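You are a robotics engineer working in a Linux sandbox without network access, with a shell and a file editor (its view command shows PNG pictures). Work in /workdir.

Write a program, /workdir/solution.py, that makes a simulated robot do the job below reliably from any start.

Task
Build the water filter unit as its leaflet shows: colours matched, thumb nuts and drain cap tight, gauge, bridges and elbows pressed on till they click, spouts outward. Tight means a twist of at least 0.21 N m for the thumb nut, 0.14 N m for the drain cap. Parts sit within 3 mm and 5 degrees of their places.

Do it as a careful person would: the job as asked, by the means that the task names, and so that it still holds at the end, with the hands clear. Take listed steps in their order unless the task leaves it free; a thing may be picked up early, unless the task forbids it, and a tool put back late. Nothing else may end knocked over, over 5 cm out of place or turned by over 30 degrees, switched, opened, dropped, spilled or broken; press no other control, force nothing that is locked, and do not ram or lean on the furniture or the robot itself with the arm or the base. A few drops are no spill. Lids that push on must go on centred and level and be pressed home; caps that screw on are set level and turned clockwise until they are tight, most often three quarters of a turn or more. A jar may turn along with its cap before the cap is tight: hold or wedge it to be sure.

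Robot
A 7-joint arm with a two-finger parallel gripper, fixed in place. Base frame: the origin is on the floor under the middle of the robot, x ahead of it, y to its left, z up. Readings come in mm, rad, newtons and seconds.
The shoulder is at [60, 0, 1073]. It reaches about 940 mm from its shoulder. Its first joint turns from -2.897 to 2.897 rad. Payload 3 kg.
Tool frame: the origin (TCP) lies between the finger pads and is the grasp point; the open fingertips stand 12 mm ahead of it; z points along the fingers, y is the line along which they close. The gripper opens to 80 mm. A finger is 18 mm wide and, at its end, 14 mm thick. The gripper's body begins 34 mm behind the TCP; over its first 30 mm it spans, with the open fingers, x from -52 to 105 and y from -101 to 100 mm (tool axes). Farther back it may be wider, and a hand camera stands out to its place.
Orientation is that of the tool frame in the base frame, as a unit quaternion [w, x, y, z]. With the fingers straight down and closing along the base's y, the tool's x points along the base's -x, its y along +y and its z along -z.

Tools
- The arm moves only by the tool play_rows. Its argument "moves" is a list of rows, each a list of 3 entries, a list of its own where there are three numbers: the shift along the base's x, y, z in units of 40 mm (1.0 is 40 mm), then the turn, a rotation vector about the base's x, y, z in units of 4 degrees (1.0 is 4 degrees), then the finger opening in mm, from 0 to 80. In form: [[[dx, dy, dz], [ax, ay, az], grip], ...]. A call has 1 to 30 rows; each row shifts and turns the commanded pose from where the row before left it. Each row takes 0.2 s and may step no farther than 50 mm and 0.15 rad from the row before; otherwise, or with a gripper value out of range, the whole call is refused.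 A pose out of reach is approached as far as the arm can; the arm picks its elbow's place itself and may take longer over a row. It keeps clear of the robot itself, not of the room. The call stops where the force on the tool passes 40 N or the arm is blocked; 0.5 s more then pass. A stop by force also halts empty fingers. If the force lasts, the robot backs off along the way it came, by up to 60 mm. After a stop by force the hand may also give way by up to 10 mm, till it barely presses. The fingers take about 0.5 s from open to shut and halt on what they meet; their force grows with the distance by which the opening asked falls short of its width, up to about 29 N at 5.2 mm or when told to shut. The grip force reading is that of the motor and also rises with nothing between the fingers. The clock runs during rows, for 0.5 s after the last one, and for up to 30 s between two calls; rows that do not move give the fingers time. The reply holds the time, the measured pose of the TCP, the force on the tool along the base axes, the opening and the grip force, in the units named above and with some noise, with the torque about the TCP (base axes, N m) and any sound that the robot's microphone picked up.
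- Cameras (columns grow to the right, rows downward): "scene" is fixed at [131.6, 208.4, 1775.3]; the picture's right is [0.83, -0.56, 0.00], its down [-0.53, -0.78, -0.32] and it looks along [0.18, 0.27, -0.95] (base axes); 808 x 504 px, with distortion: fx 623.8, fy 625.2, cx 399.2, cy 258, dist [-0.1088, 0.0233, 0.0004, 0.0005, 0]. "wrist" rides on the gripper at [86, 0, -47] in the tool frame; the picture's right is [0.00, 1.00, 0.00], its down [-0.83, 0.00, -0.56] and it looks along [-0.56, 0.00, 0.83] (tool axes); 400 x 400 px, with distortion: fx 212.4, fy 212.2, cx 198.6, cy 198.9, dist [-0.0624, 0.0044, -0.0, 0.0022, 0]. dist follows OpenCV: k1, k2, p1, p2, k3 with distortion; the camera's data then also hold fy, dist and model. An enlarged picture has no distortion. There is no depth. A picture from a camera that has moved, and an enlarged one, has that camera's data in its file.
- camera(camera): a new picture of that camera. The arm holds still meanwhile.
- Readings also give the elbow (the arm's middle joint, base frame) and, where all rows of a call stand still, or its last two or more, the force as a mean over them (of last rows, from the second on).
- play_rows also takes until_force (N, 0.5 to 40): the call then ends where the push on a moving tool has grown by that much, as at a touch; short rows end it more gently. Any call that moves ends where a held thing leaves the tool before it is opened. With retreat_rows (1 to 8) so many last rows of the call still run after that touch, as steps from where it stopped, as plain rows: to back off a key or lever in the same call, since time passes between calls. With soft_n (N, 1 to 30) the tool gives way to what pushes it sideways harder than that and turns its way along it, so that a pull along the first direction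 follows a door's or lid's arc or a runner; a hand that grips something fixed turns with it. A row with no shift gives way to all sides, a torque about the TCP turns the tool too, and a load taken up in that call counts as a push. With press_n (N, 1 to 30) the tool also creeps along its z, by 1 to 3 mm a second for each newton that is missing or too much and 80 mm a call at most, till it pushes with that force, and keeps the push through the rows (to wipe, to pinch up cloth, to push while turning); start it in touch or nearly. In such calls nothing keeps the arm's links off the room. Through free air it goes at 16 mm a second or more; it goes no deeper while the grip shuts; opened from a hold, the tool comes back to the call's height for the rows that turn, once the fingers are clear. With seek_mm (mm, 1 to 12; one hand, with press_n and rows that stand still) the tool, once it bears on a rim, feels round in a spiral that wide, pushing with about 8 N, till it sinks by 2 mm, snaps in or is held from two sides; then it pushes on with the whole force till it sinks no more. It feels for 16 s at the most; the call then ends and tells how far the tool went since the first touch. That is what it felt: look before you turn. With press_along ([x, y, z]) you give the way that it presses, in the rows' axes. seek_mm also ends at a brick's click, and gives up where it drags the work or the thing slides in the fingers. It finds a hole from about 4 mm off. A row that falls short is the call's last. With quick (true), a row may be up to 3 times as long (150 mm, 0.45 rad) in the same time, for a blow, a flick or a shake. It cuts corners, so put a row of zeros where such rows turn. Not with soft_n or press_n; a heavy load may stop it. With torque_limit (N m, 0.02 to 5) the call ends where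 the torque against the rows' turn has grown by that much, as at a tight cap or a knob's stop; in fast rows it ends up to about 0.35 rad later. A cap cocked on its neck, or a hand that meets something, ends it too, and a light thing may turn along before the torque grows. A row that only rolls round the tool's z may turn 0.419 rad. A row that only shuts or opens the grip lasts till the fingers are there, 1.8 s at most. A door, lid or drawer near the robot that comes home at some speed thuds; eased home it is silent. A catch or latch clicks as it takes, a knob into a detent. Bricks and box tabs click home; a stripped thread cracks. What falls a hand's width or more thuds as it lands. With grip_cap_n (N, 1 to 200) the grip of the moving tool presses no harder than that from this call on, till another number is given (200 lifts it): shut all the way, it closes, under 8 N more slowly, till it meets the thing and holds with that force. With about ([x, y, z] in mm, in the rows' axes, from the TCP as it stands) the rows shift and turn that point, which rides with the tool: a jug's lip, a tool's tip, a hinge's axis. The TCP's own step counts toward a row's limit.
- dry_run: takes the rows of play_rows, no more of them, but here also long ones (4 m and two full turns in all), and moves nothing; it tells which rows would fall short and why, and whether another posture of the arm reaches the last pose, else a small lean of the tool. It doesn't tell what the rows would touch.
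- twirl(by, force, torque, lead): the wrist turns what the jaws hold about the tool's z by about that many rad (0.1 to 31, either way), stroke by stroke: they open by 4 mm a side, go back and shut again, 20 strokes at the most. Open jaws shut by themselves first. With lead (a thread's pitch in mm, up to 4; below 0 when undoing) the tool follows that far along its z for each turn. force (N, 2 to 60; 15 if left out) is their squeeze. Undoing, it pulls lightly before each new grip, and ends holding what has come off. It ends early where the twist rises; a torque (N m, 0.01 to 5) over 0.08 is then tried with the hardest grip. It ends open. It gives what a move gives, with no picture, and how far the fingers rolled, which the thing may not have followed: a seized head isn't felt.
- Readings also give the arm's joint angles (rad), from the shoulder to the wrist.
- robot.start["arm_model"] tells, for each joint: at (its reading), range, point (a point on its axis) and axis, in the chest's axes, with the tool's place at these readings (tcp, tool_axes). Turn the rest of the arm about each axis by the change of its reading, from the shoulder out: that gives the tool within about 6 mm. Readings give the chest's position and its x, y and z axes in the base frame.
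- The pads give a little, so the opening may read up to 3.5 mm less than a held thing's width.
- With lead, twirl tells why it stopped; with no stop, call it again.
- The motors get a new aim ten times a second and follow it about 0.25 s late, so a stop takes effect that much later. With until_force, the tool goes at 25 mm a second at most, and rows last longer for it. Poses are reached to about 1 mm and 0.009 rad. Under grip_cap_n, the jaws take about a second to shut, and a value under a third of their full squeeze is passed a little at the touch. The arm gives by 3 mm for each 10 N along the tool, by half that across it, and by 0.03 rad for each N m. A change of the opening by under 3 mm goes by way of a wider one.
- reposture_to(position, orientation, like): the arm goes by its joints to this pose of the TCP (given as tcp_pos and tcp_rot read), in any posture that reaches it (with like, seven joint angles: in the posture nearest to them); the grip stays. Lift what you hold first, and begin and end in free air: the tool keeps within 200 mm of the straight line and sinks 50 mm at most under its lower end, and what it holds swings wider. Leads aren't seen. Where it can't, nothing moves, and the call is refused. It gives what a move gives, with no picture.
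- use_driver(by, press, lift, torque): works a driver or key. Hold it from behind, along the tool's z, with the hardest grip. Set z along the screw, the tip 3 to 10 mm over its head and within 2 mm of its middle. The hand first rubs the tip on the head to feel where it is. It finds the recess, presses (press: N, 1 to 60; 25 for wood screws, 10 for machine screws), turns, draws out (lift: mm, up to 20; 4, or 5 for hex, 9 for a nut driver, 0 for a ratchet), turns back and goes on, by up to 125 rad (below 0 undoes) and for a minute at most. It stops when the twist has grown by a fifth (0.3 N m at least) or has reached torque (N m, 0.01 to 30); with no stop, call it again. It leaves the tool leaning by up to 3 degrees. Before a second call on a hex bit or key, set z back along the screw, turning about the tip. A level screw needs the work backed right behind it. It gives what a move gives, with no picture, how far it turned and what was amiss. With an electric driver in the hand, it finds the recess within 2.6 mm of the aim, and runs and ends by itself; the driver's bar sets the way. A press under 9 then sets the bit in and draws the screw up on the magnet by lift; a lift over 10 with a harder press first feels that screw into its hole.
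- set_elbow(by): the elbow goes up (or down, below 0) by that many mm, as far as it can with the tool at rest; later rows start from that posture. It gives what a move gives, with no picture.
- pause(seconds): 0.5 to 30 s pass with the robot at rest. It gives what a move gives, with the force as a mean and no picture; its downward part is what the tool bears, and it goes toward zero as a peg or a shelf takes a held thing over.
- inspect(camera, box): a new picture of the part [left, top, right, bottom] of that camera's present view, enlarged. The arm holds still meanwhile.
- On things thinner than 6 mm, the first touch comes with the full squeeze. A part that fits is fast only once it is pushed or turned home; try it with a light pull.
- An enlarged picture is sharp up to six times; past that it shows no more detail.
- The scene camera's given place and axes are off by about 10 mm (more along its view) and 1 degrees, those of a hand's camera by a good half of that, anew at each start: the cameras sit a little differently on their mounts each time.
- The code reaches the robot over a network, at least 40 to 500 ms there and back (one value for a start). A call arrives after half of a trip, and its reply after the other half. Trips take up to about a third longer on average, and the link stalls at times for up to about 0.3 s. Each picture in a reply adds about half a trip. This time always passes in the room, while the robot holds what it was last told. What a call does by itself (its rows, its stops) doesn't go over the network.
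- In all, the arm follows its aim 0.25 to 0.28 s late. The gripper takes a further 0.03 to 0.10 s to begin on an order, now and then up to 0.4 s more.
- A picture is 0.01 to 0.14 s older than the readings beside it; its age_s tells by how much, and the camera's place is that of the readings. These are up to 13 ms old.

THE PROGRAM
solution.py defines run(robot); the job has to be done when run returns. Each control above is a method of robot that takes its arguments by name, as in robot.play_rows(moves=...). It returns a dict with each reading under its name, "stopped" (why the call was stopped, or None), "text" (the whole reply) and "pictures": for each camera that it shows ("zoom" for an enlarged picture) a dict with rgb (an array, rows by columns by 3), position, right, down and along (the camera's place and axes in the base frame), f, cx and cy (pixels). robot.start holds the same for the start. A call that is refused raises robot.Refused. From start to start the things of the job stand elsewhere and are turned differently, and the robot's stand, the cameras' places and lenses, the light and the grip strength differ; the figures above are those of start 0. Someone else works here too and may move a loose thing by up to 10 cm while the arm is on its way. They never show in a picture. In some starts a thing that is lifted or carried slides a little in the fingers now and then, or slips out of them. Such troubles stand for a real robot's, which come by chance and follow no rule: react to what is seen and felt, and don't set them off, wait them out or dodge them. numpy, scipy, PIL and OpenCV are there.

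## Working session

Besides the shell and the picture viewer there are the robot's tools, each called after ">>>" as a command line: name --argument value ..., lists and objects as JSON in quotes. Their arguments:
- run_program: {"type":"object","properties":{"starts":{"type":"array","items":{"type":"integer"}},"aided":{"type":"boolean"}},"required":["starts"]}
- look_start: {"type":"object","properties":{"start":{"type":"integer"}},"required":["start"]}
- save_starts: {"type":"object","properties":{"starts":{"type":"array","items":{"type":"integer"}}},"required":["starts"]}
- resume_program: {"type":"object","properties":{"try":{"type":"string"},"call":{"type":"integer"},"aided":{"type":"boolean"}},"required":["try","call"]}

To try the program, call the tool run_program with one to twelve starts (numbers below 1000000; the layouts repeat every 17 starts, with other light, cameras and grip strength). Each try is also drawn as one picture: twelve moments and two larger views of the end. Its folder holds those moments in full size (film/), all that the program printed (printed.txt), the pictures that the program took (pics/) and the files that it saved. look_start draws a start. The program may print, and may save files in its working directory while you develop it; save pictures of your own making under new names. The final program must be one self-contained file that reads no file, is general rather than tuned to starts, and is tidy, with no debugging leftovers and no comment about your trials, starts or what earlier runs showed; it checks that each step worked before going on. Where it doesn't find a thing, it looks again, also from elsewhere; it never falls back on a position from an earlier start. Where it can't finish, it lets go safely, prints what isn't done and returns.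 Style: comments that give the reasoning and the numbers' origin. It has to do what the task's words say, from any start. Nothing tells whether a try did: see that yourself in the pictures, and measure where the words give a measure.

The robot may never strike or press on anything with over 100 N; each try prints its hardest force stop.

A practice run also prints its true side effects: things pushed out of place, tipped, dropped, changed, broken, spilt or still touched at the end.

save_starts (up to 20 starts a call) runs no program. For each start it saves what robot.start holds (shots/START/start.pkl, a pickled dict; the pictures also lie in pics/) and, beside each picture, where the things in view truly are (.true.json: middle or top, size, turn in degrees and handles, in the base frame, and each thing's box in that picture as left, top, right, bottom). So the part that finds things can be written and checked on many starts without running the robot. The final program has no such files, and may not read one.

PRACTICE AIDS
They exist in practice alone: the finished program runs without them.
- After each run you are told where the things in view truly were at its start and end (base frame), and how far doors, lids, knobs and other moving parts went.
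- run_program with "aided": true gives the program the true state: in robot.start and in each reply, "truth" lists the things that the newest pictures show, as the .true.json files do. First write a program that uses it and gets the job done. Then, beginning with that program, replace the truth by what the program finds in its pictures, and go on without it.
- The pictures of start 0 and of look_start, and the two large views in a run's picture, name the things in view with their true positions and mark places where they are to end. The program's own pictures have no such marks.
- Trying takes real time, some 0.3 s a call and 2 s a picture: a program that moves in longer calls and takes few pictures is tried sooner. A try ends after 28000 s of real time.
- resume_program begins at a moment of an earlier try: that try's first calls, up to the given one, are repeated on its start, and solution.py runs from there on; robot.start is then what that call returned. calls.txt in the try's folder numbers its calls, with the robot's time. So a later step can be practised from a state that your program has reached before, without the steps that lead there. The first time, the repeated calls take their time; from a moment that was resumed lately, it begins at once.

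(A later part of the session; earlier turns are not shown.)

```bash
cd /workdir; ls; ls src dev; wc -l src/*.py; nproc; free -g
```

```text
__pycache__
dev
old
pics
runs
shots
solution.py
src
start0
dev:
a.txt
armview.py
b.txt
bias.py
bm.py
bm0.pkl
bm0.py
bm1.pkl
bm10.pkl
bm11.pkl
bm12.pkl
bm13.pkl
bm14.pkl
bm15.pkl
bm16.pkl
bm2.pkl
bm3.pkl
bm4.pkl
bm5.pkl
bm6.pkl
bm7.pkl
bm8.pkl
bm9.pkl
bm_v7.txt
build.sh
c2.py
cal0.py
cal1.py
cases30.pkl
cases31.pkl
cl.py
cs.py
dg.py
dq.py
e1.py
e10.py
e11.py
e12.py
e13.py
e14.py
e2.py
e3.py
e4.py
e5.py
e6.py
e7.py
e8.py
e9.py
ed.py
ev.py
ev.sh
ex0.py
ex1.py
exp2.py
exp_common.py
fa.py
fb.py
fd.py
fd_old_a.txt
fd_old_b.txt
ff.py
fing.py
fix0.pkl
fix1.pkl
fp.py
geo1.py
geo2.py
hd.py
hp.py
hv.py
ih.py
ik.py
lay.png
lay.py
lay0.pkl
lay1.pkl
lay10.pkl
lay11.pkl
lay12.pkl
lay13.pkl
lay14.pkl
lay15.pkl
lay16.pkl
lay2.pkl
lay3.pkl
lay4.pkl
lay5.pkl
lay6.pkl
lay7.pkl
lay8.pkl
lay9.pkl
lib.py
lt.py
m0.png
m1.png
m2.png
map.py
mk.sh
mont.py
ov.py
pd.py
pl.py
pl_out.txt
pm.py
pp.py
pts0.npy
pts1.npy
pts10.npy
pts11.npy
pts12.npy
pts13.npy
pts14.npy
pts15.npy
pts16.npy
pts2.npy
pts3.npy
pts4.npy
pts5.npy
pts6.npy
pts7.npy
pts8.npy
pts9.npy
pv.py
pv2.py
q1.py
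q10.py
q11.py
q12.py
q13.py
q2.py
q3.py
q4.py
q5.py
q6.py
q7.py
q8.py
q9.py
rect.py
resume.pkl
resume_before.pkl
ri.py
ri2.py
ri3.py
rk.py
rs.py
rt.py
sh.py
sh2.py
sk.py
sn.py
st.py
stuck12_0.pkl
stuck13_0.pkl
stuck15_0.pkl
stuck5_0.pkl
stuck7_0.pkl
sv.py
t.png
t0.png
t1.png
tile.py
tq.py
tr.py
tri.py
tri2.py
ts.py
wh.py
why.py
wrap.py
x_drop.py
x_elbow.py
x_stop.py

src:
00_head.py
10_vision.py
20_arm.py
30_parts.py
32_steps.py
40_room.py
50_sight.py
51_find.py
52_relief.py
60_plan.py
62_grips.py
70_scout.py
72_hands.py
80_job.py
    90 src/00_head.py
   300 src/10_vision.py
   232 src/20_arm.py
   160 src/30_parts.py
    26 src/32_steps.py
    63 src/40_room.py
   123 src/50_sight.py
   181 src/51_find.py
    90 src/52_relief.py
   184 src/60_plan.py
   522 src/62_grips.py
   235 src/70_scout.py
   349 src/72_hands.py
   101 src/80_job.py
  2656 total
2
               total        used        free      shared  buff/cache   available
Mem:               3           0           3           0           0           3
Swap:              0           0           0
```

```bash
cd /workdir; cat src/00_head.py src/10_vision.py src/20_arm.py src/30_parts.py
```

```text
"""Builds the water filter unit in the leaflet's order."""
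import itertools
import re
from dataclasses import dataclass, replace
from functools import cached_property, lru_cache

import cv2
import numpy as np
from scipy import ndimage
from scipy.optimize import least_squares
from scipy.spatial import ConvexHull
from scipy.spatial.transform import Rotation

# Lengths are in mm, angles in rad and forces in N, unless a name says otherwise.
UP = np.array([0.0, 0.0, 1.0])
DEG = np.pi / 180


# ---------------------------------------------------------------- poses

def unit(v):
    return np.asarray(v, float) / np.linalg.norm(v)


def wrap(angle, period=2 * np.pi):
    return (angle + period / 2) % period - period / 2


def heading(v):
    return np.arctan2(v[1], v[0])


def turn(rotvec):
    return Rotation.from_rotvec(rotvec).as_matrix()


def rotvec(matrix):
    return Rotation.from_matrix(matrix).as_rotvec()


def swing(a, b):
    """The least rotation vector that turns the direction a into b."""
    axis = np.cross(a, b)
    return axis / (np.linalg.norm(axis) + 1e-12) * np.arctan2(np.linalg.norm(axis), a @ b)


class Pose:
    """A rigid placement: pose(points) maps points, pose @ other chains placements."""

    def __init__(self, p=(0, 0, 0), R=None):
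        self.p = np.array(p, float)
        self.R = np.eye(3) if R is None else np.array(R, float)

    @staticmethod
    def flat(x, y, z, yaw=0.0):
        return Pose((x, y, z), turn(yaw * UP))

    @staticmethod
    def about(point, spin):
        """The motion that turns things by this rotation vector about the point."""
        return Pose(point - turn(spin) @ point, turn(spin))

    def __call__(self, points):
        return np.asarray(points, float) @ self.R.T + self.p

    def __matmul__(self, other):
        return Pose(self(other.p), self.R @ other.R)

    def inv(self):
        return Pose(-self.p @ self.R, self.R.T)

    def shifted(self, by):
        return Pose(self.p + by, self.R)

    def raised(self, by):
        return self.shifted(by * UP)

    def nudged(self, six):
        """Shifted and turned along and about its own axes."""
        return self @ Pose(six[:3], turn(six[3:6]))

    @property
    def yaw(self):
        return heading(self.R[:, 0])

    @property
    def tilt(self):
        return np.arccos(np.clip(self.R[2, 2], -1, 1).round(9))


# ---------------------------------------------------------------- pictures

class View:
    """A picture and the camera that took it; fix corrects the camera's given place."""

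    def __init__(self, picture, fix=None):
        self.rgb = np.ascontiguousarray(picture["rgb"])
        axes = np.array([picture[k] for k in ("right", "down", "along")], float).T
        u, _, vt = np.linalg.svd(axes)
        self.given = Pose(picture["position"], u @ vt)
        self.pose = self.given if fix is None else self.given.nudged(fix)
        self.f = np.array([picture["f"], picture.get("fy", picture["f"])], float)
        # The camera's data count from the first pixel's corner, arrays from its middle.
        self.c = np.array([picture["cx"], picture["cy"]]) - 0.5
        self.dist = np.array(picture.get("dist", np.zeros(5)), float)
        self.size = np.array(self.rgb.shape[1::-1])
        self.smooth = cv2.GaussianBlur(self.rgb.astype(np.float32), (0, 0), 0.8)
        self.gain = np.ones(3, np.float32)
        self.hiders, self.tool, self.maps = [], None, {}

    def balance(self, gain=None):
        """Sets the colour balance, if none is given from the pale grey of bench and paper."""
        pixels = self.smooth[::4, ::4].reshape(-1, 3)
        value = pixels.max(1)
        pale = pixels[(np.ptp(pixels, axis=1) < 0.25 * value) & (value > 0.75 * np.median(value))]
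        pale = np.median(pale if len(pale) > 50 else pixels, axis=0) + 1
        self.gain = pale.mean() / pale if gain is None else gain
        self.grey, self.maps = pale.mean(), {}

    def paint(self, colour):
        """How much each pixel looks like this paint."""
        if colour not in self.maps:
            # The light is uneven, so black and white are told from what lies within 10 degrees.
            small = cv2.medianBlur(self.rgb.max(2)[::4, ::4], 2 * int(min(self.f[0] / 24, 50)) + 1)
            around = cv2.resize(small, self.rgb.shape[1::-1]).astype(np.float32) + 1
            # A large black thing would pass for its own surroundings.
            around = np.maximum(around, 0.7 * self.grey * (colour == "black"))
            self.maps[colour] = likeness(self.smooth * self.gain, colour, around)
        return self.maps[colour]

    def distort(self, xy):
        k1, k2, p1, p2, k3 = self.dist
        x, y = xy[..., 0], xy[..., 1]
        # The lens polynomial holds only inside the picture, so it is frozen beyond.
        r2 = np.minimum(x * x + y * y, 2.5)
        k = 1 + r2 * (k1 + r2 * (k2 + r2 * k3))
        return np.stack([x * k + 2 * p1 * x * y + p2 * (r2 + 2 * x * x),
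                         y * k + p1 * (r2 + 2 * y * y) + 2 * p2 * x * y], -1)

    def project(self, points, pose=None):
        pose = pose or self.pose
        q = (np.asarray(points, float) - pose.p) @ pose.R
        xy = q[..., :2] / np.maximum(q[..., 2:], 1.0)
        return (self.distort(xy) if self.dist.any() else xy) * self.f + self.c

    def rays(self, uv):
        want = (np.asarray(uv, float) - self.c) / self.f
        xy = want.copy()
        for _ in range(8 if self.dist.any() else 0):
            xy += want - self.distort(xy)
        return np.concatenate([xy, np.ones_like(xy[..., :1])], -1) @ self.pose.R.T

    def on_level(self, uv, z):
        """Where the rays of these pixels meet the level z."""
        d = self.rays(uv)
        return self.pose.p + d * (z - self.pose.p[2]) / np.minimum(d[..., 2:], -1e-3)

    def inside(self, uv, margin=0):
        return np.all((uv >= margin) & (uv <= self.size - 1 - margin), axis=-1)

    def px_per_mm(self, point):
        return self.f[0] / max((point - self.pose.p) @ self.pose.R[:, 2], 20.0)

    def near(self, points, solids, margin):
        """Those of the solids that show within about margin mm of the points."""
        uv, margin = self.project(points), margin * self.px_per_mm(points.mean(0))
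        low, high = uv.min(0) - margin, uv.max(0) + margin
        return [solid for solid in solids for uv in [self.project(solid.points)]
                if np.all((uv.max(0) > low) & (uv.min(0) < high))]

    def cover(self, solids):
        """The mask of the pixels that these solids fill."""
        mask = np.zeros(self.rgb.shape[:2], np.uint8)
        for solid in solids:
            self.fill(mask, solid, 1)
        return mask

    def fill(self, mask, solid, value):
        corners = cv2.convexHull(self.project(solid.points).clip(-3e3, 3e3).astype(np.float32))
        cv2.fillConvexPoly(mask, np.round(corners * 16).astype(np.int32), value, shift=4)

    def sample(self, uv):
        """White-balanced colours at the pixels uv (rows by columns by 2)."""
        uv = np.asarray(uv, np.float32)
        return self.gain * cv2.remap(self.smooth, uv[..., 0], uv[..., 1], cv2.INTER_LINEAR,
                                     borderMode=cv2.BORDER_REPLICATE)


def ramp(x, zero, one):
    return np.clip((x - zero) / (one - zero), 0, 1)


# Middle and half width of each paint's hue (degrees), and the least saturation.
HUES = {"red": (4, 14, 0.33), "orange": (26, 13, 0.45), "brass": (40, 14, 0.45),
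        "yellow": (46, 13, 0.45), "green": (100, 30, 0.35), "teal": (180, 22, 0.4),
        "blue": (220, 20, 0.45)}
PAINTS = {"black", "white", *HUES}


def likeness(rgb, colour, around=128.0):
    """From 0 to 1, how much pixels look like a paint, given the brightness around them."""
    hsv = cv2.cvtColor(np.asarray(rgb, np.float32) / 255, cv2.COLOR_RGB2HSV)
    hue, sat, value = hsv[..., 0], hsv[..., 1], hsv[..., 2] * 255
    if colour == "black":
        return ramp(value / around, 0.66, 0.48) * ramp(sat, 0.5, 0.35)
    if colour == "white":
        return ramp(value / around, 1.06, 1.2) * ramp(sat, 0.25, 0.15)
    middle, half, least = HUES[colour]
    like = (ramp(np.abs(wrap(hue - middle, 360)), half + 4, half - 2)
            * ramp(sat, least - 0.12, least + 0.08) * ramp(value, 12, 28))
    # Where brass mirrors the lamp, it outshines the camera's range and loses its colour.
    glare = colour == "brass" and ramp(value, 205, 240) * ramp(sat, 0.06, 0.14) * (np.abs(hue - 60) < 25)
    return np.maximum(like, glare)


# ---------------------------------------------------------------- shapes

class Solid:
    """A convex piece of a thing, given by its corners. Nothing is expected of edges at colour None."""

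    def __init__(self, points, colour):
        self.points = np.asarray(points, float)
        self.colour, self.only_hides = colour, colour is None
        self.faces = np.unique(ConvexHull(self.points).equations.round(6), axis=0)

    def placed(self, pose, hide=False):
        other = object.__new__(Solid)
        other.points, other.colour, other.only_hides = pose(self.points), self.colour, hide or self.only_hides
        normals = self.faces[:, :3] @ pose.R.T
        other.faces = np.column_stack([normals, self.faces[:, 3] - normals @ pose.p])
        return other

    def depth(self, eye, rays):
        """How far each ray runs till it enters this solid; inf where it misses."""
        slope = rays @ self.faces[:, :3].T
        with np.errstate(divide="ignore", invalid="ignore"):
            t = -(self.faces[:, :3] @ eye + self.faces[:, 3]) / slope
        enter = np.where(slope < 0, t, 0).max(axis=1)
        leave = np.where(slope > 0, t, np.inf).min(axis=1)
        return np.where(enter < leave, enter, np.inf)


def circle(n):
    """n points on the level unit circle."""
    return turn(np.outer(np.arange(n) * 2 * np.pi / n, UP))[..., 0]


def lathe(profile, colour, at=(0, 0, 0), along_x=False):
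    """A turned solid from (height, radius) pairs, upright or lying along x."""
    points = np.vstack([radius * circle(40) + height * UP for height, radius in profile])
    return Solid((points[:, [2, 0, 1]] if along_x else points) + at, colour)


def block(xs, ys, zs, colour):
    return Solid(list(itertools.product(xs, ys, zs)), colour)


def placed(solids, pose, hide=False):
    return [s.placed(pose, hide) for s in solids]


def front_solid(view, solids, uv):
    """The index of the solid seen at each pixel; len(solids) where there is none."""
    rays = view.rays(uv)
    depths = [s.depth(view.pose.p, rays) for s in solids] + [np.full(len(uv), 1e9)]
    return np.argmin(depths, axis=0)


def outline(view, solids, paints, spacing=5.0):
    """Visible points on the borders of the painted areas.

    Gives the points in space, the normals in the picture (out of the paint) and the paints.
    """
    points, normals, owner = [], [], []
    for i, solid in enumerate(solids):
        if solid.only_hides:
            continue
        uv = view.project(solid.points)
        ring = cv2.convexHull(uv.astype(np.float32), returnPoints=False).ravel()
        ring = np.append(ring, ring[0])
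        sides = np.diff(uv[ring], axis=0)
        lengths = np.linalg.norm(sides, axis=1) + 1e-9
        run = np.append(0, np.cumsum(lengths))
        at = np.linspace(0, run[-1], int(np.clip(run[-1] / spacing, 24, 220)), endpoint=False)
        at += at[1] / 2
        k = np.searchsorted(run, at) - 1
        share = ((at - run[k]) / lengths[k])[:, None]
        points.append(solid.points[ring[k]] * (1 - share) + solid.points[ring[k + 1]] * share)
        normal = sides[k][:, ::-1] * [1, -1] / lengths[k][:, None]
        normals.append(normal * np.sign(np.sum(normal * (uv[ring[k]] - uv.mean(0)), 1))[:, None])
        owner.append(np.full(len(k), i))
    points, normals, owner = np.vstack(points), np.vstack(normals), np.concatenate(owner)
    uv = view.project(points)
    colours = np.array([s.colour or "hidden" for s in solids] + ["beyond"])
    inner, outer = (front_solid(view, solids, uv + px * normals) for px in (-0.7, 1.5))
    within, without = colours[inner], colours[outer]
    # Where two paints meet, the one named first tells the edge.
    ranks = np.array([len(paints) if s.only_hides else (*paints, s.colour).index(s.colour) for s in solids]
                     + [len(paints)])
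    painted = ranks[inner] <= ranks[outer]
    keep = ((inner == owner) & (within != without) & (without != "hidden")
            & (np.minimum(ranks[inner], ranks[outer]) < len(paints)) & view.inside(uv, 4))
    normals = np.where(painted[:, None], normals, -normals)
    return points[keep], normals[keep], np.where(painted, within, without)[keep]


def find_edges(view, uv, normals, paints, reach):
    """Searches along each normal for the paint's end: the offsets (px) and which were found."""
    side = 3
    steps = np.arange(-reach - side, reach + side + 1)
    where = uv[:, None] + normals[:, None] * steps[:, None]
    rgb = view.sample(where)
    k = np.arange(side, len(steps) - side)
    total = np.cumsum(np.pad(rgb, ((0, 0), (1, 0), (0, 0))), axis=1) / side
    inner, outer = total[:, k] - total[:, k - side], total[:, k + side + 1] - total[:, k + 1]
    # Grey parts have no colour to go by, only a step in it.
    step = np.linalg.norm(inner - outer, axis=2) / (np.linalg.norm(inner + outer, axis=2) + 30)
    drop = step / (step + 0.06)
    for paint in set(paints) & PAINTS:
        a, b = inner[paints == paint], outer[paints == paint]
        if paint in HUES:
            drop[paints == paint] = likeness(a, paint) - likeness(b, paint)
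        else:
            drop[paints == paint] *= ((a.max(2) > b.max(2)) == (paint == "white")) * (np.ptp(a, axis=2) < 50)
    drop *= view.inside(where[:, k], 2)
    best = np.argmax(drop * (1 - 0.4 * np.abs(steps[k]) / (reach + 1)), axis=1)
    rows = np.arange(len(uv))
    # The steepest change of colour nearby is the edge itself, whatever the thresholds.
    slope = np.linalg.norm(ndimage.gaussian_filter1d(rgb, 0.8, axis=1, order=1), axis=2)
    near = k[best][:, None] + np.arange(-2, 3)
    peak = near[rows, np.argmax(slope[rows[:, None], near], axis=1)]
    a, b, c = slope[rows, peak - 1], slope[rows, peak], slope[rows, peak + 1]
    fine = np.clip(0.5 * (c - a) / np.maximum(2 * b - a - c, 1e-6), -0.7, 0.7)
    return steps[peak] + fine, drop[rows, best] > 0.4


def fit(views, solids, paints, pose_of, start, prior, reaches=(5, 2.5, 1.2, 0.8), hiders=(),
        camera_of=None):
    """Moves a thing until its outline lies on the pictures' edges.

    pose_of(x) places the thing, prior holds the spread of each number in x about start,
    and reaches are the search widths in mm. With camera_of(view, x) the cameras move too.
    Gives x and the share of the outline that lies on an edge; that tends to a half where
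    little of the outline is in sight.
    """
    start, prior = np.array(start, float), np.array(prior, float)
    x, share, loose = start.copy(), 0.0, np.flatnonzero(prior)
    corners = np.vstack([s.points for s in placed(solids, pose_of(x))])
< truncated lines 349-465 >
...(q[..., 4], 0))

    def forearm(self, q):
        """Balls that cover the wrist and the forearm in each posture."""
        points, axes, tcp, R = self.forward(q)
        wrist = np.stack([axes[:, 4], axes[:, 5], np.cross(axes[:, 4], axes[:, 5])], 2)
        # The wrist's housing runs on from its centre to the tool's axis.
        housing = np.append((points[:, 5] + tcp + R[..., 2] * self.centre[2]) / 2, np.full((len(q), 1), 48), 1)
        return np.concatenate([in_frames(FOREARM_BALLS, points[:, 5], wrist), housing[:, None]], 1)


def grid(*values):
    return np.array(list(itertools.product(*map(np.atleast_1d, values))), float)


def stacked(poses):
    return np.array([pose.p for pose in poses]), np.array([pose.R for pose in poses])


def in_frames(balls, origins, axes):
    centres = balls[:, :3] @ axes.transpose(0, 2, 1) + origins[:, None]
    return np.concatenate([centres, np.broadcast_to(balls[:, 3:], (*centres.shape[:2], 1))], 2)


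# The robot's shape as balls (x, y, z, radius): the gripper's given sizes, the rest as the cameras show it.
FINGERTIP = 12.3
FINGER_BALLS = np.vstack([grid([-5, 5], [4, 10], [8.3, 1, -5], 4)]
                         + [grid([-5, 5], 9 + 0.64 * back, -back, 5) for back in (5, 12, 19, 26, 33)])
HAND_BALLS = np.vstack([
    grid([-21, -7, 7, 21], np.linspace(-92, 92, 15), -44, 10.5),  # the palm
    grid(0, np.linspace(-72, 72, 5), [-68, -98], 32),             # the body
    grid(-41, [-11, 11], [-51, -68, -85], 13),                    # the box at its back
    grid([79, 94], [-10, 10], [-51, -66], 13), [(52, 0, -80, 22)],  # the camera on its stalk
    grid(-48, [-48, 48], -115, 22), grid(0, 0, [-140, -190, -245], 47)])  # the last link
# From the wrist's centre: along the forearm, along the wrist's axis, across both.
FOREARM_BALLS = np.vstack([
    [(x, -30, z, 25) for x, z, _ in 25 * circle(8)],  # the wrist's free end
    [(0, -8, 0, 49), (0, 20, 0, 49), (0, 50, 0, 52), (0, 80, 0, 52), (-50, 78, 0, 50), (-100, 72, 0, 48),
     (-150, 55, 0, 48), (-200, 20, 0, 58), (-250, 0, 0, 60), (-310, 0, 0, 62), (-384, 0, 0, 65)]])


def finger_balls(opening):
    finger = FINGER_BALLS + [0, opening / 2, 0, 0]
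    return np.vstack([finger, finger * [1, -1, 1, 1]])


def finger_solids(opening):
    """What the gripper hides from its own camera, in the tool's frame."""
    solids = [block((-29, 29), (-102, 102), (-126, -36), None)]
    for side in (-1, 1):
        for half, corners in ((8, [(0, 12.3), (13.5, 12.3), (0, -8.5), (14, -8.5)]),
                              (10, [(7, -5), (15, -1), (20, -37), (38, -37)])):
            solids.append(Solid([(x, side * (opening / 2 + y), z)
                                 for x in (-half, half) for y, z in corners], None))
    return solids


def hand_axes(yaw, lean=0.0):
    """The fingers point down and, with lean, toward yaw; the camera is on the far side of that."""
    return turn(yaw * UP) @ turn([0, -lean, 0]) @ np.diag([-1.0, 1, -1])


# ---------------------------------------------------------------- moving

class Setback(Exception):
    """A try went wrong in a way that a fresh look and another try may mend."""


class Arm:
    """Moves the tool and keeps the newest readings."""

    def __init__(self, robot):
        self.robot, self.state = robot, robot.start
        self.chain = Chain(robot.start)
        self.grip = float(np.clip(robot.start["width"], 0, 80))
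        self.clicks, self.at_rest = 0, False

    @property
    def pose(self):
        w, x, y, z = self.state["tcp_rot"]
        return Pose(self.state["tcp_pos"], Rotation.from_quat([x, y, z, w]).as_matrix())

    @property
    def q(self):
        return np.array(self.state["joint angles"], float)

    @property
    def width(self):
        return self.state["width"]

    def call(self, name, **arguments):
        """Runs a control; tells whether it ran to its end."""
        try:
            self.state = getattr(self.robot, name)(**arguments)
        except self.robot.Refused as refusal:
            raise Setback(f"a move was refused: {refusal}") from None
        heard = "".join(re.findall(r"heard:.*", self.state["text"]))
        self.clicks += bool(re.search("snap|click", heard))
        self.at_rest = name == "pause"
        return not self.state["stopped"]

    def rest(self):
        """The arm still creeps by some tenths of a mm when a move returns."""
        if not self.at_rest:
            self.call("pause", seconds=0.5)

    def play(self, steps, **how):
        """Plays (shift, turn) steps as rows, whose units are 40 mm and 4 degrees."""
        rows = [[(np.asarray(shift) / 40).tolist(), (np.asarray(spin) / (4 * DEG)).tolist(),
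                 self.grip] for shift, spin in steps]
        return all(self.call("play_rows", moves=rows[i:i + 30], **how)
                   for i in range(0, len(rows), 30))

    def follow(self, poses, step=40.0, **how):
        """Goes through these poses on straight lines, in rows of at most step mm and 0.14 rad."""
        steps = []
        for a, b in zip([self.pose] + poses, poses):
            shift, spin = b.p - a.p, rotvec(b.R @ a.R.T)
            n = int(max(np.linalg.norm(shift) / step, np.linalg.norm(spin) / 0.14)) + 1
            steps += [(shift / n, spin / n)] * n
        return self.play(steps, **how)

    def rise(self, by, step=30.0, **how):
        return self.follow([self.pose.raised(by)], step, **how)

    def stand(self, rows, **how):
        return self.play([(np.zeros(3), np.zeros(3))] * rows, **how)

    def fingers(self, opening):
        before, self.grip = self.grip, float(np.clip(opening, 0, 80))
        if self.grip != before:
            self.stand(1)

    def go(self, pose, q):
        """Goes to the pose on a straight line in the joints, into the posture nearest to q."""
        x, y, z, w = Rotation.from_matrix(pose.R).as_quat()
        try:
            return self.call("reposture_to", position=pose.p.tolist(), orientation=[w, x, y, z], like=q.tolist())
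        except Setback:
            # Where the robot refuses that, rows take the tool along the same way.
            return self.follow([*self.chain.poses(np.linspace(self.q, q, 9)[1:-1]), pose])

    def settle(self, goal, within, points=((0, 0, 0),)):
        """Brings these points of the tool's frame to within so many mm of where the goal has them.

        Rows end up to some mm off; moves by the joints end within a mm, differently each time.
        """
        aim = goal
        for _ in range(5):
            if not self.go(aim, self.q):
                return False
            if within < 1:
                self.rest()
            miss = np.linalg.norm((self.pose(points) - goal(points)) * [1, 1, 0.4], axis=1).max()
            if miss < within or miss > 4 + within:
                break
            aim = Pose(aim.p + 0.4 * (goal.p - self.pose.p), turn(0.4 * rotvec(goal.R @ self.pose.R.T)) @ aim.R)
        return miss < 2 + within
# ---------------------------------------------------------------- the kit
# Sizes are as measured in close pictures. Each part's origin is the middle of its foot.

@dataclass(eq=False)
class Kind:
    name: str
    solids: list
    paints: tuple      # the colours by which it is found
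    width: float = 0   # between the pads
    waist: tuple = ()  # from which height to which the pads can bear on it
    grips: tuple = ()  # the TCP's usual height over its foot, and a higher one for tight places
    period: float = 0  # the turn after which it looks the same; 0 for round things
    count: int = 1
    spans: tuple = ()  # other ways to take it: the hand's yaw, the grip's x and width, and the level under the fingers
    twist: float = 0   # the torque (N m) at which it counts as tight, if it is screwed on
    falls: tuple = (90, 180)  # the turns about its x (degrees) in which it can lie after a fall

    @cached_property
    def corners(self):
        points = np.vstack([solid.points for solid in self.solids])
        return points[ConvexHull(points).vertices]

    @cached_property
    def rests(self):
        """The poses in which it can rest on the level 0, the upright one first."""
        poses = [Pose(R=turn([angle * DEG, 0, 0])) for angle in (0, *self.falls)]
        return [pose.raised(-pose(self.corners)[:, 2].min()) for pose in poses]

    @cached_property
    def undersides(self):
        """The outward normals of the faces on which it can rest: those that its centre is right over."""
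        faces, centre = ConvexHull(self.corners).equations, np.append(self.centre(), 1)
        below = centre - (faces @ centre)[:, None] * faces * [1, 1, 1, 0]
        return faces[(below @ faces.T).max(1) < 0.01, :3]

    def centre(self, paint=None):
        """The middle of its volume, or of that part of it which has this paint."""
        hulls = [ConvexHull(solid.points) for solid in self.solids if paint in (None, solid.colour)]
        return np.average([hull.points.mean(0) for hull in hulls], 0, [hull.volume for hull in hulls])

    def mark(self, pose):
        """The paint that shows best in that pose, and its middle; a fallen gauge hides its dial."""
        paint = "brass" if self is GAUGE and pose.tilt else "white" if self is HEAD else self.paints[0]
        return paint, pose(self.centre(paint))

    def turned(self, rest, point, yaw=0.0):
        """Things in that pose, at all yaws that can be told apart, with their mark at the point."""
        rest = rest.shifted(-self.mark(rest)[1])
        return [Thing(self, Pose.flat(*point, yaw + by) @ rest)
                for by in np.arange(0, Thing(self, rest).period or 0.1, 30.1 * DEG)]


def cartridge(colour):
    return Kind(f"{colour} cartridge", [
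        lathe([(24.4, 22.2), (120.2, 22.2)], colour), lathe([(0, 22), (24.4, 22)], "plastic"),
        lathe([(120.2, 22), (126, 22), (130, 18)], "plastic"),
        lathe([(130, 7), (147, 7), (148.7, 5.5)], "plastic")], (colour, "plastic"),
        44, (0, 126), (117, 124), falls=(90,))


def pipe_leg(x, colour):
    return lathe([(0, 8.5), (28, 8.5), (30, 6.5)], colour, (x, 0, 0))


def elbow(colour):
    return Kind(f"{colour} elbow", [
        pipe_leg(0, colour), lathe([(0, 6), (17, 6)], colour, (0, 0, 21.5), True),
        lathe([(17, 4), (23, 4)], "plastic", (0, 0, 21.5), True)], (colour, "plastic"),
        17, (0, 28), (20, 27), 2 * np.pi, spans=((np.pi / 2, 7.2, 31.5, 0),), falls=(90, -90, 180))


CAP = Kind("drain cap", [lathe([(0, 13.6), (15.5, 13.6), (18, 11.1)], "black")], ("black",),
           27, (0, 16), (15.5, 19), twist=0.14)
GAUGE = Kind("gauge", [lathe([(28, 16.5), (28.3, 16.5)], "white"), lathe([(15, 19), (26, 19), (28, 17.4)], "steel"),
                       lathe([(0, 12), (15, 12)], "brass")], ("white", "brass", "steel"), 38, (15, 26), (23, 30))
CARTRIDGES = {colour: cartridge(colour) for colour in ("orange", "black", "teal", "green")}
RING = Kind("seal ring", [lathe([(0, 13), (0.5, 13.5), (7.3, 13.5), (7.8, 13)], "red"),
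                          lathe([(7.8, 7.5), (7.9, 7.5)], None)], ("red",),
            27, (0, 7.5), (13.6,), count=4, falls=(90,))
HEAD = Kind("head", [block((-156, 156), (-21, 21), (0, 22), "white")]
            + [block(xs, (-21.2, 21.2), (0, 22.3), colour)
               for xs, colour in (((-124, -106), "red"), ((106, 124), "blue"))]
            + [lathe([(22, 4), (33, 4), (34, 3)], "steel", (x, 0, 0))
               for x in (-96, -72, -40, -16, 16, 40, 72, 96)],
            ("red", "blue", "white", "steel"), 42, (0, 33), (18, 27), 2 * np.pi,
            spans=((0, -25, 42, 0), (0, 25, 42, 0), (np.pi / 2, 0, 40, 22)), falls=(90, -90))
NUT = Kind("thumb nut", [lathe([(5.5, 14.8), (15, 14.8)], "brass"), lathe([(0, 8), (5.5, 8)], "brass")],
           ("brass",), 30, (5.5, 15), (15, 20), count=2, twist=0.21)
BRIDGE = Kind("bridge", [pipe_leg(-16, "yellow"), pipe_leg(16, "yellow"),
                         lathe([(-16, 7), (16, 7)], "yellow", (0, 0, 22), True)], ("yellow",),
              14, (15, 28), (21, 27), np.pi, 3, ((np.pi / 2, 0, 49, 0),))
ELBOWS = {colour: elbow(colour) for colour in ("red", "blue")}
KINDS = [HEAD, *CARTRIDGES.values(), GAUGE, CAP, BRIDGE, NUT, RING, *ELBOWS.values()]

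# The base's frame: x runs from IN to OUT, z is the height over the bench.
PLATE_TOP, SOCKET_TOP, SHOULDER, SPIGOT_TOP = 26.0, 42.0, 156.0, 174.7
HEAD_SEAT, HEAD_TOP, NIPPLE_TOP, STUD_TOP = 164.6, 186.6, 198.6, 203.0
ROW_Y, SOCKET_XS, POST_XS = 24.0, (-84, -28, 28, 84), (-142, 142)
LABEL_SPOTS = np.array([(-134, -34, 26.4), (134, -34, 26.4)])
LABELS = [block((x - 12, x + 12), (y - 12, y + 12), (z - 0.1, z), colour)
          for (x, y, z), colour in zip(LABEL_SPOTS, ("red", "blue"))]
PLATE = block((-160, 160), (-60, 60), (0, PLATE_TOP), "plate")
SOCKETS = [lathe([(26, 26.7), (SOCKET_TOP, 26.7)], "socket", (x, ROW_Y, 0)) for x in SOCKET_XS]
STUBS = [lathe([(26, 4), (38, 4)], "brass", (-58, -33, 0)), lathe([(26, 4.7), (35, 4.7), (36, 4)], "brass", (58, -33, 0))]
POSTS = [lathe(profile, "post", (x, ROW_Y, 0)) for x in POST_XS
         for profile in ([(26, 7), (HEAD_SEAT, 7)], [(HEAD_SEAT, 4), (STUD_TOP, 4)])]
BASE = Kind("base", [*LABELS, PLATE, *SOCKETS, *STUBS, *POSTS], ("red", "blue", "orange", "teal", "green", "brass"),
            period=2 * np.pi)


@dataclass(eq=False)
class Thing:
    kind: Kind
    pose: Pose

    @property
    def corners(self):
        return self.pose(self.kind.corners)

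    @property
    def middle(self):
        return self.pose((self.kind.corners.min(0) + self.kind.corners.max(0)) / 2)

    @property
    def bottom(self):
        return self.corners[:, 2].min()

    @property
    def top(self):
        return self.corners[:, 2].max()

    @property
    def rim(self):
        """Points round its plan, 10 mm over its foot, as balls without a size."""
        plan = cv2.approxPolyDP(cv2.convexHull(np.float32(self.corners[:, :2])), 1, True)[:, 0]
        points = np.linspace(plan, np.roll(plan, 1, 0), 10, endpoint=False).reshape(-1, 2)
        return np.hstack([points, np.tile([self.bottom + 10, 0], (len(points), 1))])

    @property
    def stands(self):
        return self.pose.tilt < 3 * DEG

    @property
    def period(self):
        """The turn about the upright after which it looks the same; 0 for a round thing on its foot or head."""
        return self.kind.period if abs(self.pose.R[2, 2]) > 0.95 else 2 * np.pi

    @property
    def solids(self):
        return placed(self.kind.solids, self.pose)

    @property
    def hiders(self):
        return placed(self.kind.solids, self.pose, hide=True)

    def settled(self, levels):
        """The thing tipped onto the nearest face that it can rest on, on the nearest of these levels."""
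        down = min(self.kind.undersides @ self.pose.R.T, key=lambda normal: normal[2])
        thing = Thing(self.kind, Pose.about(self.middle, swing(down, -UP)) @ self.pose)
        return Thing(self.kind, thing.pose.raised(min(levels - thing.bottom, key=abs)))
```

```bash
cd /workdir; cat src/32_steps.py src/40_room.py src/60_plan.py
```

```text
@dataclass(eq=False)
class Step:
    kind: Kind
    seat: Pose    # where the part's foot ends, in the base's frame
    mouth: float  # the height at which its foot meets the socket, spigot or stud
    host: Kind    # what carries that socket, spigot or stud

    @property
    def clicks(self):
        return self.kind in (GAUGE, BRIDGE, *ELBOWS.values())


def leaflet(colours):
    """The leaflet's steps 2 to 8; within each, the order is free."""
    def row(kind, x, seat, mouth, host, yaw=0.0):
        return Step(kind, Pose.flat(x, ROW_Y, seat, yaw), mouth, host)

    sockets = [(x, CARTRIDGES[colour]) for x, colour in zip(SOCKET_XS, colours)]
    return [[Step(CAP, Pose((58, -33, PLATE_TOP)), 36, BASE), Step(GAUGE, Pose((-58, -33, PLATE_TOP)), 38, BASE)],
            [row(kind, x, PLATE_TOP, SOCKET_TOP, BASE) for x, kind in sockets],
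            [row(RING, x, SHOULDER, SPIGOT_TOP, kind) for x, kind in sockets],
            [row(HEAD, 0, HEAD_SEAT, STUD_TOP, BASE)],
            [row(NUT, x, HEAD_TOP, STUD_TOP, HEAD) for x in POST_XS],
            [row(BRIDGE, x, HEAD_TOP, NIPPLE_TOP, HEAD) for x in (-56, 0, 56)],
            [row(ELBOWS["red"], -96, HEAD_TOP, NIPPLE_TOP, HEAD, np.pi),
             row(ELBOWS["blue"], 96, HEAD_TOP, NIPPLE_TOP, HEAD)]]
# ---------------------------------------------------------------- room to move
# Whatever stands on the bench counts as solid from the bench up, so a hand that is clear at
# its lowest point was clear all the way down.

# The least gaps, given how well each is placed, and those beyond which more room counts for nothing.
FINGER_GAPS, HAND_GAPS, ARM_GAPS = (1.5, 8.0), (5.0, 22.0), (6.0, 30.0)


def strain(gap, limits):
    """0 where there is all the room wanted, 1 where it is barely enough, inf below that."""
    need, want = limits
    return np.where(gap < need, np.inf, ramp(gap, want, need) ** 2)


@lru_cache(256)
def columns_of(kind, pose):
    """A thing as columns with rounded boxes for their plan: x, y, yaw, half sides, rounding, top."""
    rows = []
    for solid in placed(kind.solids, pose):
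        plan = solid.points[:, :2].astype(np.float32)
        (x, y), (a, b), angle = cv2.minAreaRect(plan)
        is_round = cv2.contourArea(cv2.convexHull(plan)) < 0.85 * a * b
        r = min(a, b) / 2 * is_round
        rows.append((x, y, angle * DEG, a / 2 - r, b / 2 - r, r, solid.points[:, 2].max()))
    return np.array(rows, np.float32)


def gaps(balls, columns, reach=40.0):
    """For each set of balls (sets by balls by 4), the least distance to a column, up to reach."""
    size = balls[..., 3:] + reach
    low, high = (balls[..., :3] - size).min((0, 1)), (balls[..., :3] + size).max((0, 1))
    span = np.hypot(columns[:, 3:4], columns[:, 4:5]) + columns[:, 5:6]
    near = np.all((columns[:, :2] + span > low[:2]) & (columns[:, :2] - span < high[:2]), 1)
    x, y, yaw, a, b, r, top = columns[near & (columns[:, 6] > low[2])].T
    balls = balls.astype(np.float32)
    dx, dy, dz = balls[..., :1] - x, balls[..., 1:2] - y, balls[..., 2:3] - top
    u = np.abs(dx * np.cos(yaw) + dy * np.sin(yaw)) - a
    v = np.abs(dy * np.cos(yaw) - dx * np.sin(yaw)) - b
    side = np.hypot(np.maximum(u, 0), np.maximum(v, 0)) + np.minimum(np.maximum(u, v), 0) - r
    gap = np.hypot(np.maximum(side, 0), np.maximum(dz, 0)) + np.minimum(np.maximum(side, dz), 0)
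    return np.min(gap - balls[..., 3:], axis=(1, 2), initial=reach)


class Relief:
    """The distance to the furniture, from a map of its heights in a frame on the bench."""

    EDGES, LEVELS = np.arange(-660, 661, 12.0), np.arange(0, 420, 4.0)

    def __init__(self, frame, tops):
        self.frame, self.tops = frame, tops
        self.spacing = np.array([12.0, 12.0, 4.0])
        self.field = ndimage.distance_transform_edt(tops[..., None] <= self.LEVELS, self.spacing).astype(np.float32)

    def without(self, place, radius, height):
        """The same, but with nothing up to that height within that radius of the place."""
        x, y = self.EDGES[:-1] + 6 - self.frame.inv()(place)[:2, None]
        return Relief(self.frame, self.tops * ((np.hypot(x[:, None], y) > radius) | (self.tops > height)))

    def gaps(self, balls):
        first = np.array([self.EDGES[:2].mean(), self.EDGES[:2].mean(), 0])
        where = (self.frame.inv()(balls[..., :3]) - first) / self.spacing
        distance = ndimage.map_coordinates(self.field, np.moveaxis(where, -1, 0), order=1, mode="nearest")
        return np.min(distance - balls[..., 3], axis=1)
# ---------------------------------------------------------------- planning

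OVERHEAD = 175.0  # at this height the fingertips pass over any loose part, wherever it has got to
NO_LOAD = np.zeros((0, 4))


def in_steps(a, b, longest):
    """Postures from a to b, both included."""
    return np.linspace(a, b, int(np.ceil(np.max(np.abs(b - a) / longest))) + 1)


class Bench:
    """What is known to stand where."""

    def __init__(self, shoulder):
        # A first guess at the bench's height; the views of the base's labels measure it.
        self.base = Thing(BASE, Pose((0, 0, 740.0)))
        self.loose, self.fitted = [], []
        self.area = None  # the polygon round the places where the parts first stood
        # Till the bench is surveyed, all of it counts as being as high as a standing leaflet.
        self.furniture = Relief(self.base.pose, np.full((2, 2), 270))
        self.trunk = np.float32([[*shoulder[:2], 0, 0, 0, 110, shoulder[2] + 60]])

    @property
    def level(self):
        return self.base.pose.p[2]

    def inset(self, place):
        """How far a place is within the area; the bench goes on for a part's radius, 13 mm, beyond that."""
        return cv2.pointPolygonTest(self.area, tuple(place[:2]), True)

    def things(self, without=()):
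        return [thing for thing in [self.base] + self.fitted + self.loose if thing not in without]

    def columns(self, without=(), extra=()):
        return np.vstack([self.trunk] + [columns_of(thing.kind, thing.pose)
                                         for thing in self.things(without) + list(extra)])

    def hiders(self, without=()):
        return [solid for thing in self.things(without) for solid in thing.hiders]

    def move_base(self, pose):
        shift = pose @ self.base.pose.inv()
        for thing in [self.base] + self.fitted:
            thing.pose = shift @ thing.pose


class Pilot:
    """Chooses postures and paths that keep the robot clear of what is on the bench."""

    def __init__(self, arm, bench):
        self.arm, self.bench, self.chain = arm, bench, arm.chain
        self.spurned = []  # poses of the tool at which something has gone wrong

    def bearing(self, point):
        return heading(point - self.chain.shoulder)

    def balls(self, q, opening, load=NO_LOAD):
        """Balls that cover the arm and what it carries, in each posture."""
        *_, tcp, R = self.chain.forward(q)
        return np.concatenate([in_frames(np.vstack([finger_balls(opening), HAND_BALLS, load]), tcp, R),
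                               self.chain.forearm(q)], 1)

    def room(self, balls, columns, reach):
        return np.minimum(gaps(balls, columns, reach), self.bench.furniture.gaps(balls))

    def hand_strain(self, p, R, opening, columns):
        fingers, hand = in_frames(finger_balls(opening), p, R), in_frames(HAND_BALLS, p, R)
        # What the fingertips stay above, such as a part's seat, doesn't cramp them.
        tips = (fingers[..., 2] - fingers[..., 3]).min()
        height = (hand[..., 2] - hand[..., 3]).min(1) - self.bench.level
        return (strain(self.room(fingers, columns[columns[:, 6] > tips], FINGER_GAPS[1]), FINGER_GAPS)
                + strain(np.minimum(self.room(hand, columns, HAND_GAPS[1]), height), HAND_GAPS))

    def arm_strain(self, q, columns):
        # A wrist near its stops, or a nearly straight wrist or elbow, leaves little freedom to correct.
        low, high = self.chain.rolls(q)
        return (strain(self.room(self.chain.forearm(q), columns, ARM_GAPS[1]), ARM_GAPS) + 0.3 * np.abs(q[:, 2])
                + 0.1 * strain(np.minimum(q[:, 6] - low, high - q[:, 6]), (0, 1))
                + 0.3 * ramp(q[:, 3], 1.0, 0.5) + 0.5 * ramp(q[:, 3], 0.75, 0.5) + ramp(q[:, 5], 0.3, -0.4))

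    def rate(self, tools, opening, columns):
        """The best posture for each tool pose, and how awkward it is; inf where there is none."""
        p, R = stacked(tools)
        q, (hand, arm) = np.zeros((len(p), 7)), np.full((2, len(p)), np.inf)
        near = self.chain.within_reach(p, R)
        if near.any():
            hand[near] = self.hand_strain(p[near], R[near], opening, columns)
        # The next try comes from another side: 20 mm or 25 degrees count as different.
        for pose in self.spurned:
            hand += 0.5 * ((np.linalg.norm(p - pose.p, axis=1) < 20) & (np.sum(R * pose.R, (1, 2)) > 2.81))
        # The elbow swings aside only where that may get the forearm past something.
        for swivel in (0, -0.4, 0.4, -0.8, 0.8, -1.2, 1.2):
            todo = np.flatnonzero(hand + 0.3 * abs(swivel) + 0.3 < (hand + arm).min() if swivel else hand < np.inf)
            if len(todo):
                postures, reached = self.chain.solve(p[todo], R[todo], self.chain.seeds(p[todo], R[todo], swivel))
                cost = np.where(reached, self.arm_strain(postures, columns), np.inf)
                better = cost < arm[todo]
                q[todo[better]], arm[todo[better]] = postures[better], cost[better]
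        return q, hand + arm

    def widest_roll(self, tool, q, opening, limit):
        """The longest arc that the last joint alone can turn there: the turn to its start, and its length."""
        turns = np.arange(*self.chain.rolls(q), 3 * DEG) - q[6]
        tools = [tool @ Pose.flat(0, 0, 0, by) for by in turns]
        arcs, count = ndimage.label(self.hand_strain(*stacked(tools), opening, self.bench.columns()) <= limit)
        if not count:
            raise Setback("no room to turn the hand")
        arc = turns[arcs == 1 + np.bincount(arcs)[1:].argmax()]
        return arc[0], arc[-1] - arc[0]

    def first_reached(self, poses, seeds, bend=0.7):
        """The posture, in a list, for the first of these poses that the arm gets to with its elbow so bent.

        An elbow at 0.7 rad has 5 mm of reach in hand, about the model's error.
        """
        postures, reached = self.chain.solve(*stacked(poses), seeds, drift=True)
        clear = gaps(self.chain.forearm(postures), self.bench.trunk) > 9
        return list(postures[reached & clear & (postures[:, 3] > bend)][:1])

    def ascent(self, pose, q):
        """A function that gives, for a height, pairs of postures: one straight over the pose, one at that height.

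        Where the arm can't rise that far, the second is drawn in toward the shoulder, aslant or out, or set upright.
        """
        rungs, inward, bend = [q], unit((self.chain.shoulder - pose.p) * [1, 1, 0]), min(0.7, q[3] - 0.04)
        while len(rungs) < 28 and (higher := self.first_reached([pose.raised(20 * len(rungs))], rungs[-1], bend)):
            rungs += higher

        @lru_cache
        def pairs(height):
            rise = max(height - pose.p[2], 0)
            top = np.array([np.interp(rise / 20, range(len(rungs)), joint) for joint in np.transpose(rungs)])
            if rise / 20 <= len(rungs) - 1:
                return [[top, top]]
            lines = [[pose.raised(rise).shifted(turn(angle * DEG * UP) @ inward * by) for by in range(20, 220, 20)]
                     for angle in (0, -55, 55, 180)]
            upright = [Pose(drawn_in.p, hand_axes(heading(pose.R[:, 1]) - np.pi / 2)) for drawn_in in lines[0]]
            ends = sum((self.first_reached(line, top) for line in lines), [])
            return [[top, end] for end in ends or self.first_reached(upright, self.chain.seeds(*stacked(upright), 0))]

        return pairs

    def route(self, tool, q, over, load):
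        """The postures of the lowest way, by the joints, between a straight rise and a straight descent."""
        start, columns, end = self.arm.pose, self.bench.columns(), tool.p[2] + over
        ups, downs = self.ascent(start, self.arm.q), self.ascent(tool, q)
        for margin, height in itertools.product((18, 6), np.arange(min(start.p[2], end), self.bench.level + 540, 20)):
            for up, down in itertools.product(ups(height), downs(max(height, end))):
                ends = list(itertools.pairwise(up + down[::-1]))
                # These steps move the hand by about 15 mm.
                legs = [self.balls(in_steps(a, b, [.017, .023, .03, .023, .03, .03, .04]), self.arm.width, load)
                        for a, b in ends]
                lowest = (legs[1][..., 2] - legs[1][..., 3]).min() - self.bench.level
                if lowest > OVERHEAD - 20 and self.room(np.vstack(legs), columns, 20).min() > margin:
                    # Short legs stay near the straight line, so the robot doesn't pick a way of its own.
                    return np.vstack([up[0]] + [in_steps(a, b, [0.8] * 6 + [3])[1:] for a, b in ends])
        raise Setback("no clear way there")

    def travel(self, tool, q, over=0, load=NO_LOAD):
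        """Goes over a pose that has the posture q, by that much or as high as the arm gets there.

        load holds balls for a thing in the hand.
        """
        arm, postures = self.arm, self.route(tool, q, over, load)
        way = self.chain.poses(postures)
        # The model is some mm off, so the last pose is put right over the true one.
        rise, top = way[0].p[2] - arm.pose.p[2], way[-1].p[2] - tool.p[2]
        way[-1] = tool.raised(top)
        if rise > 4 and not arm.rise(rise):
            raise Setback("stopped on the way up")
        # As it rises, the arm may swing its elbow otherwise than foreseen; the way is then planned anew.
        if rise > 20 and np.abs(arm.q - postures[0]).max() > 0.3:
            return self.travel(tool, q, over, load)
        if not (all(map(arm.go, way[1:], postures[1:])) and (top < over + 4 or arm.follow([tool.raised(over)]))):
            raise Setback("stopped on the way")

    def visit(self, goals):
        """Goes to the first of these poses that has room; False if none has."""
        q, cost = self.rate(goals, self.arm.grip, self.bench.columns())
        for i in np.flatnonzero(cost < 0.5)[:1]:
            self.travel(goals[i], q[i])
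            return True
        return False
```

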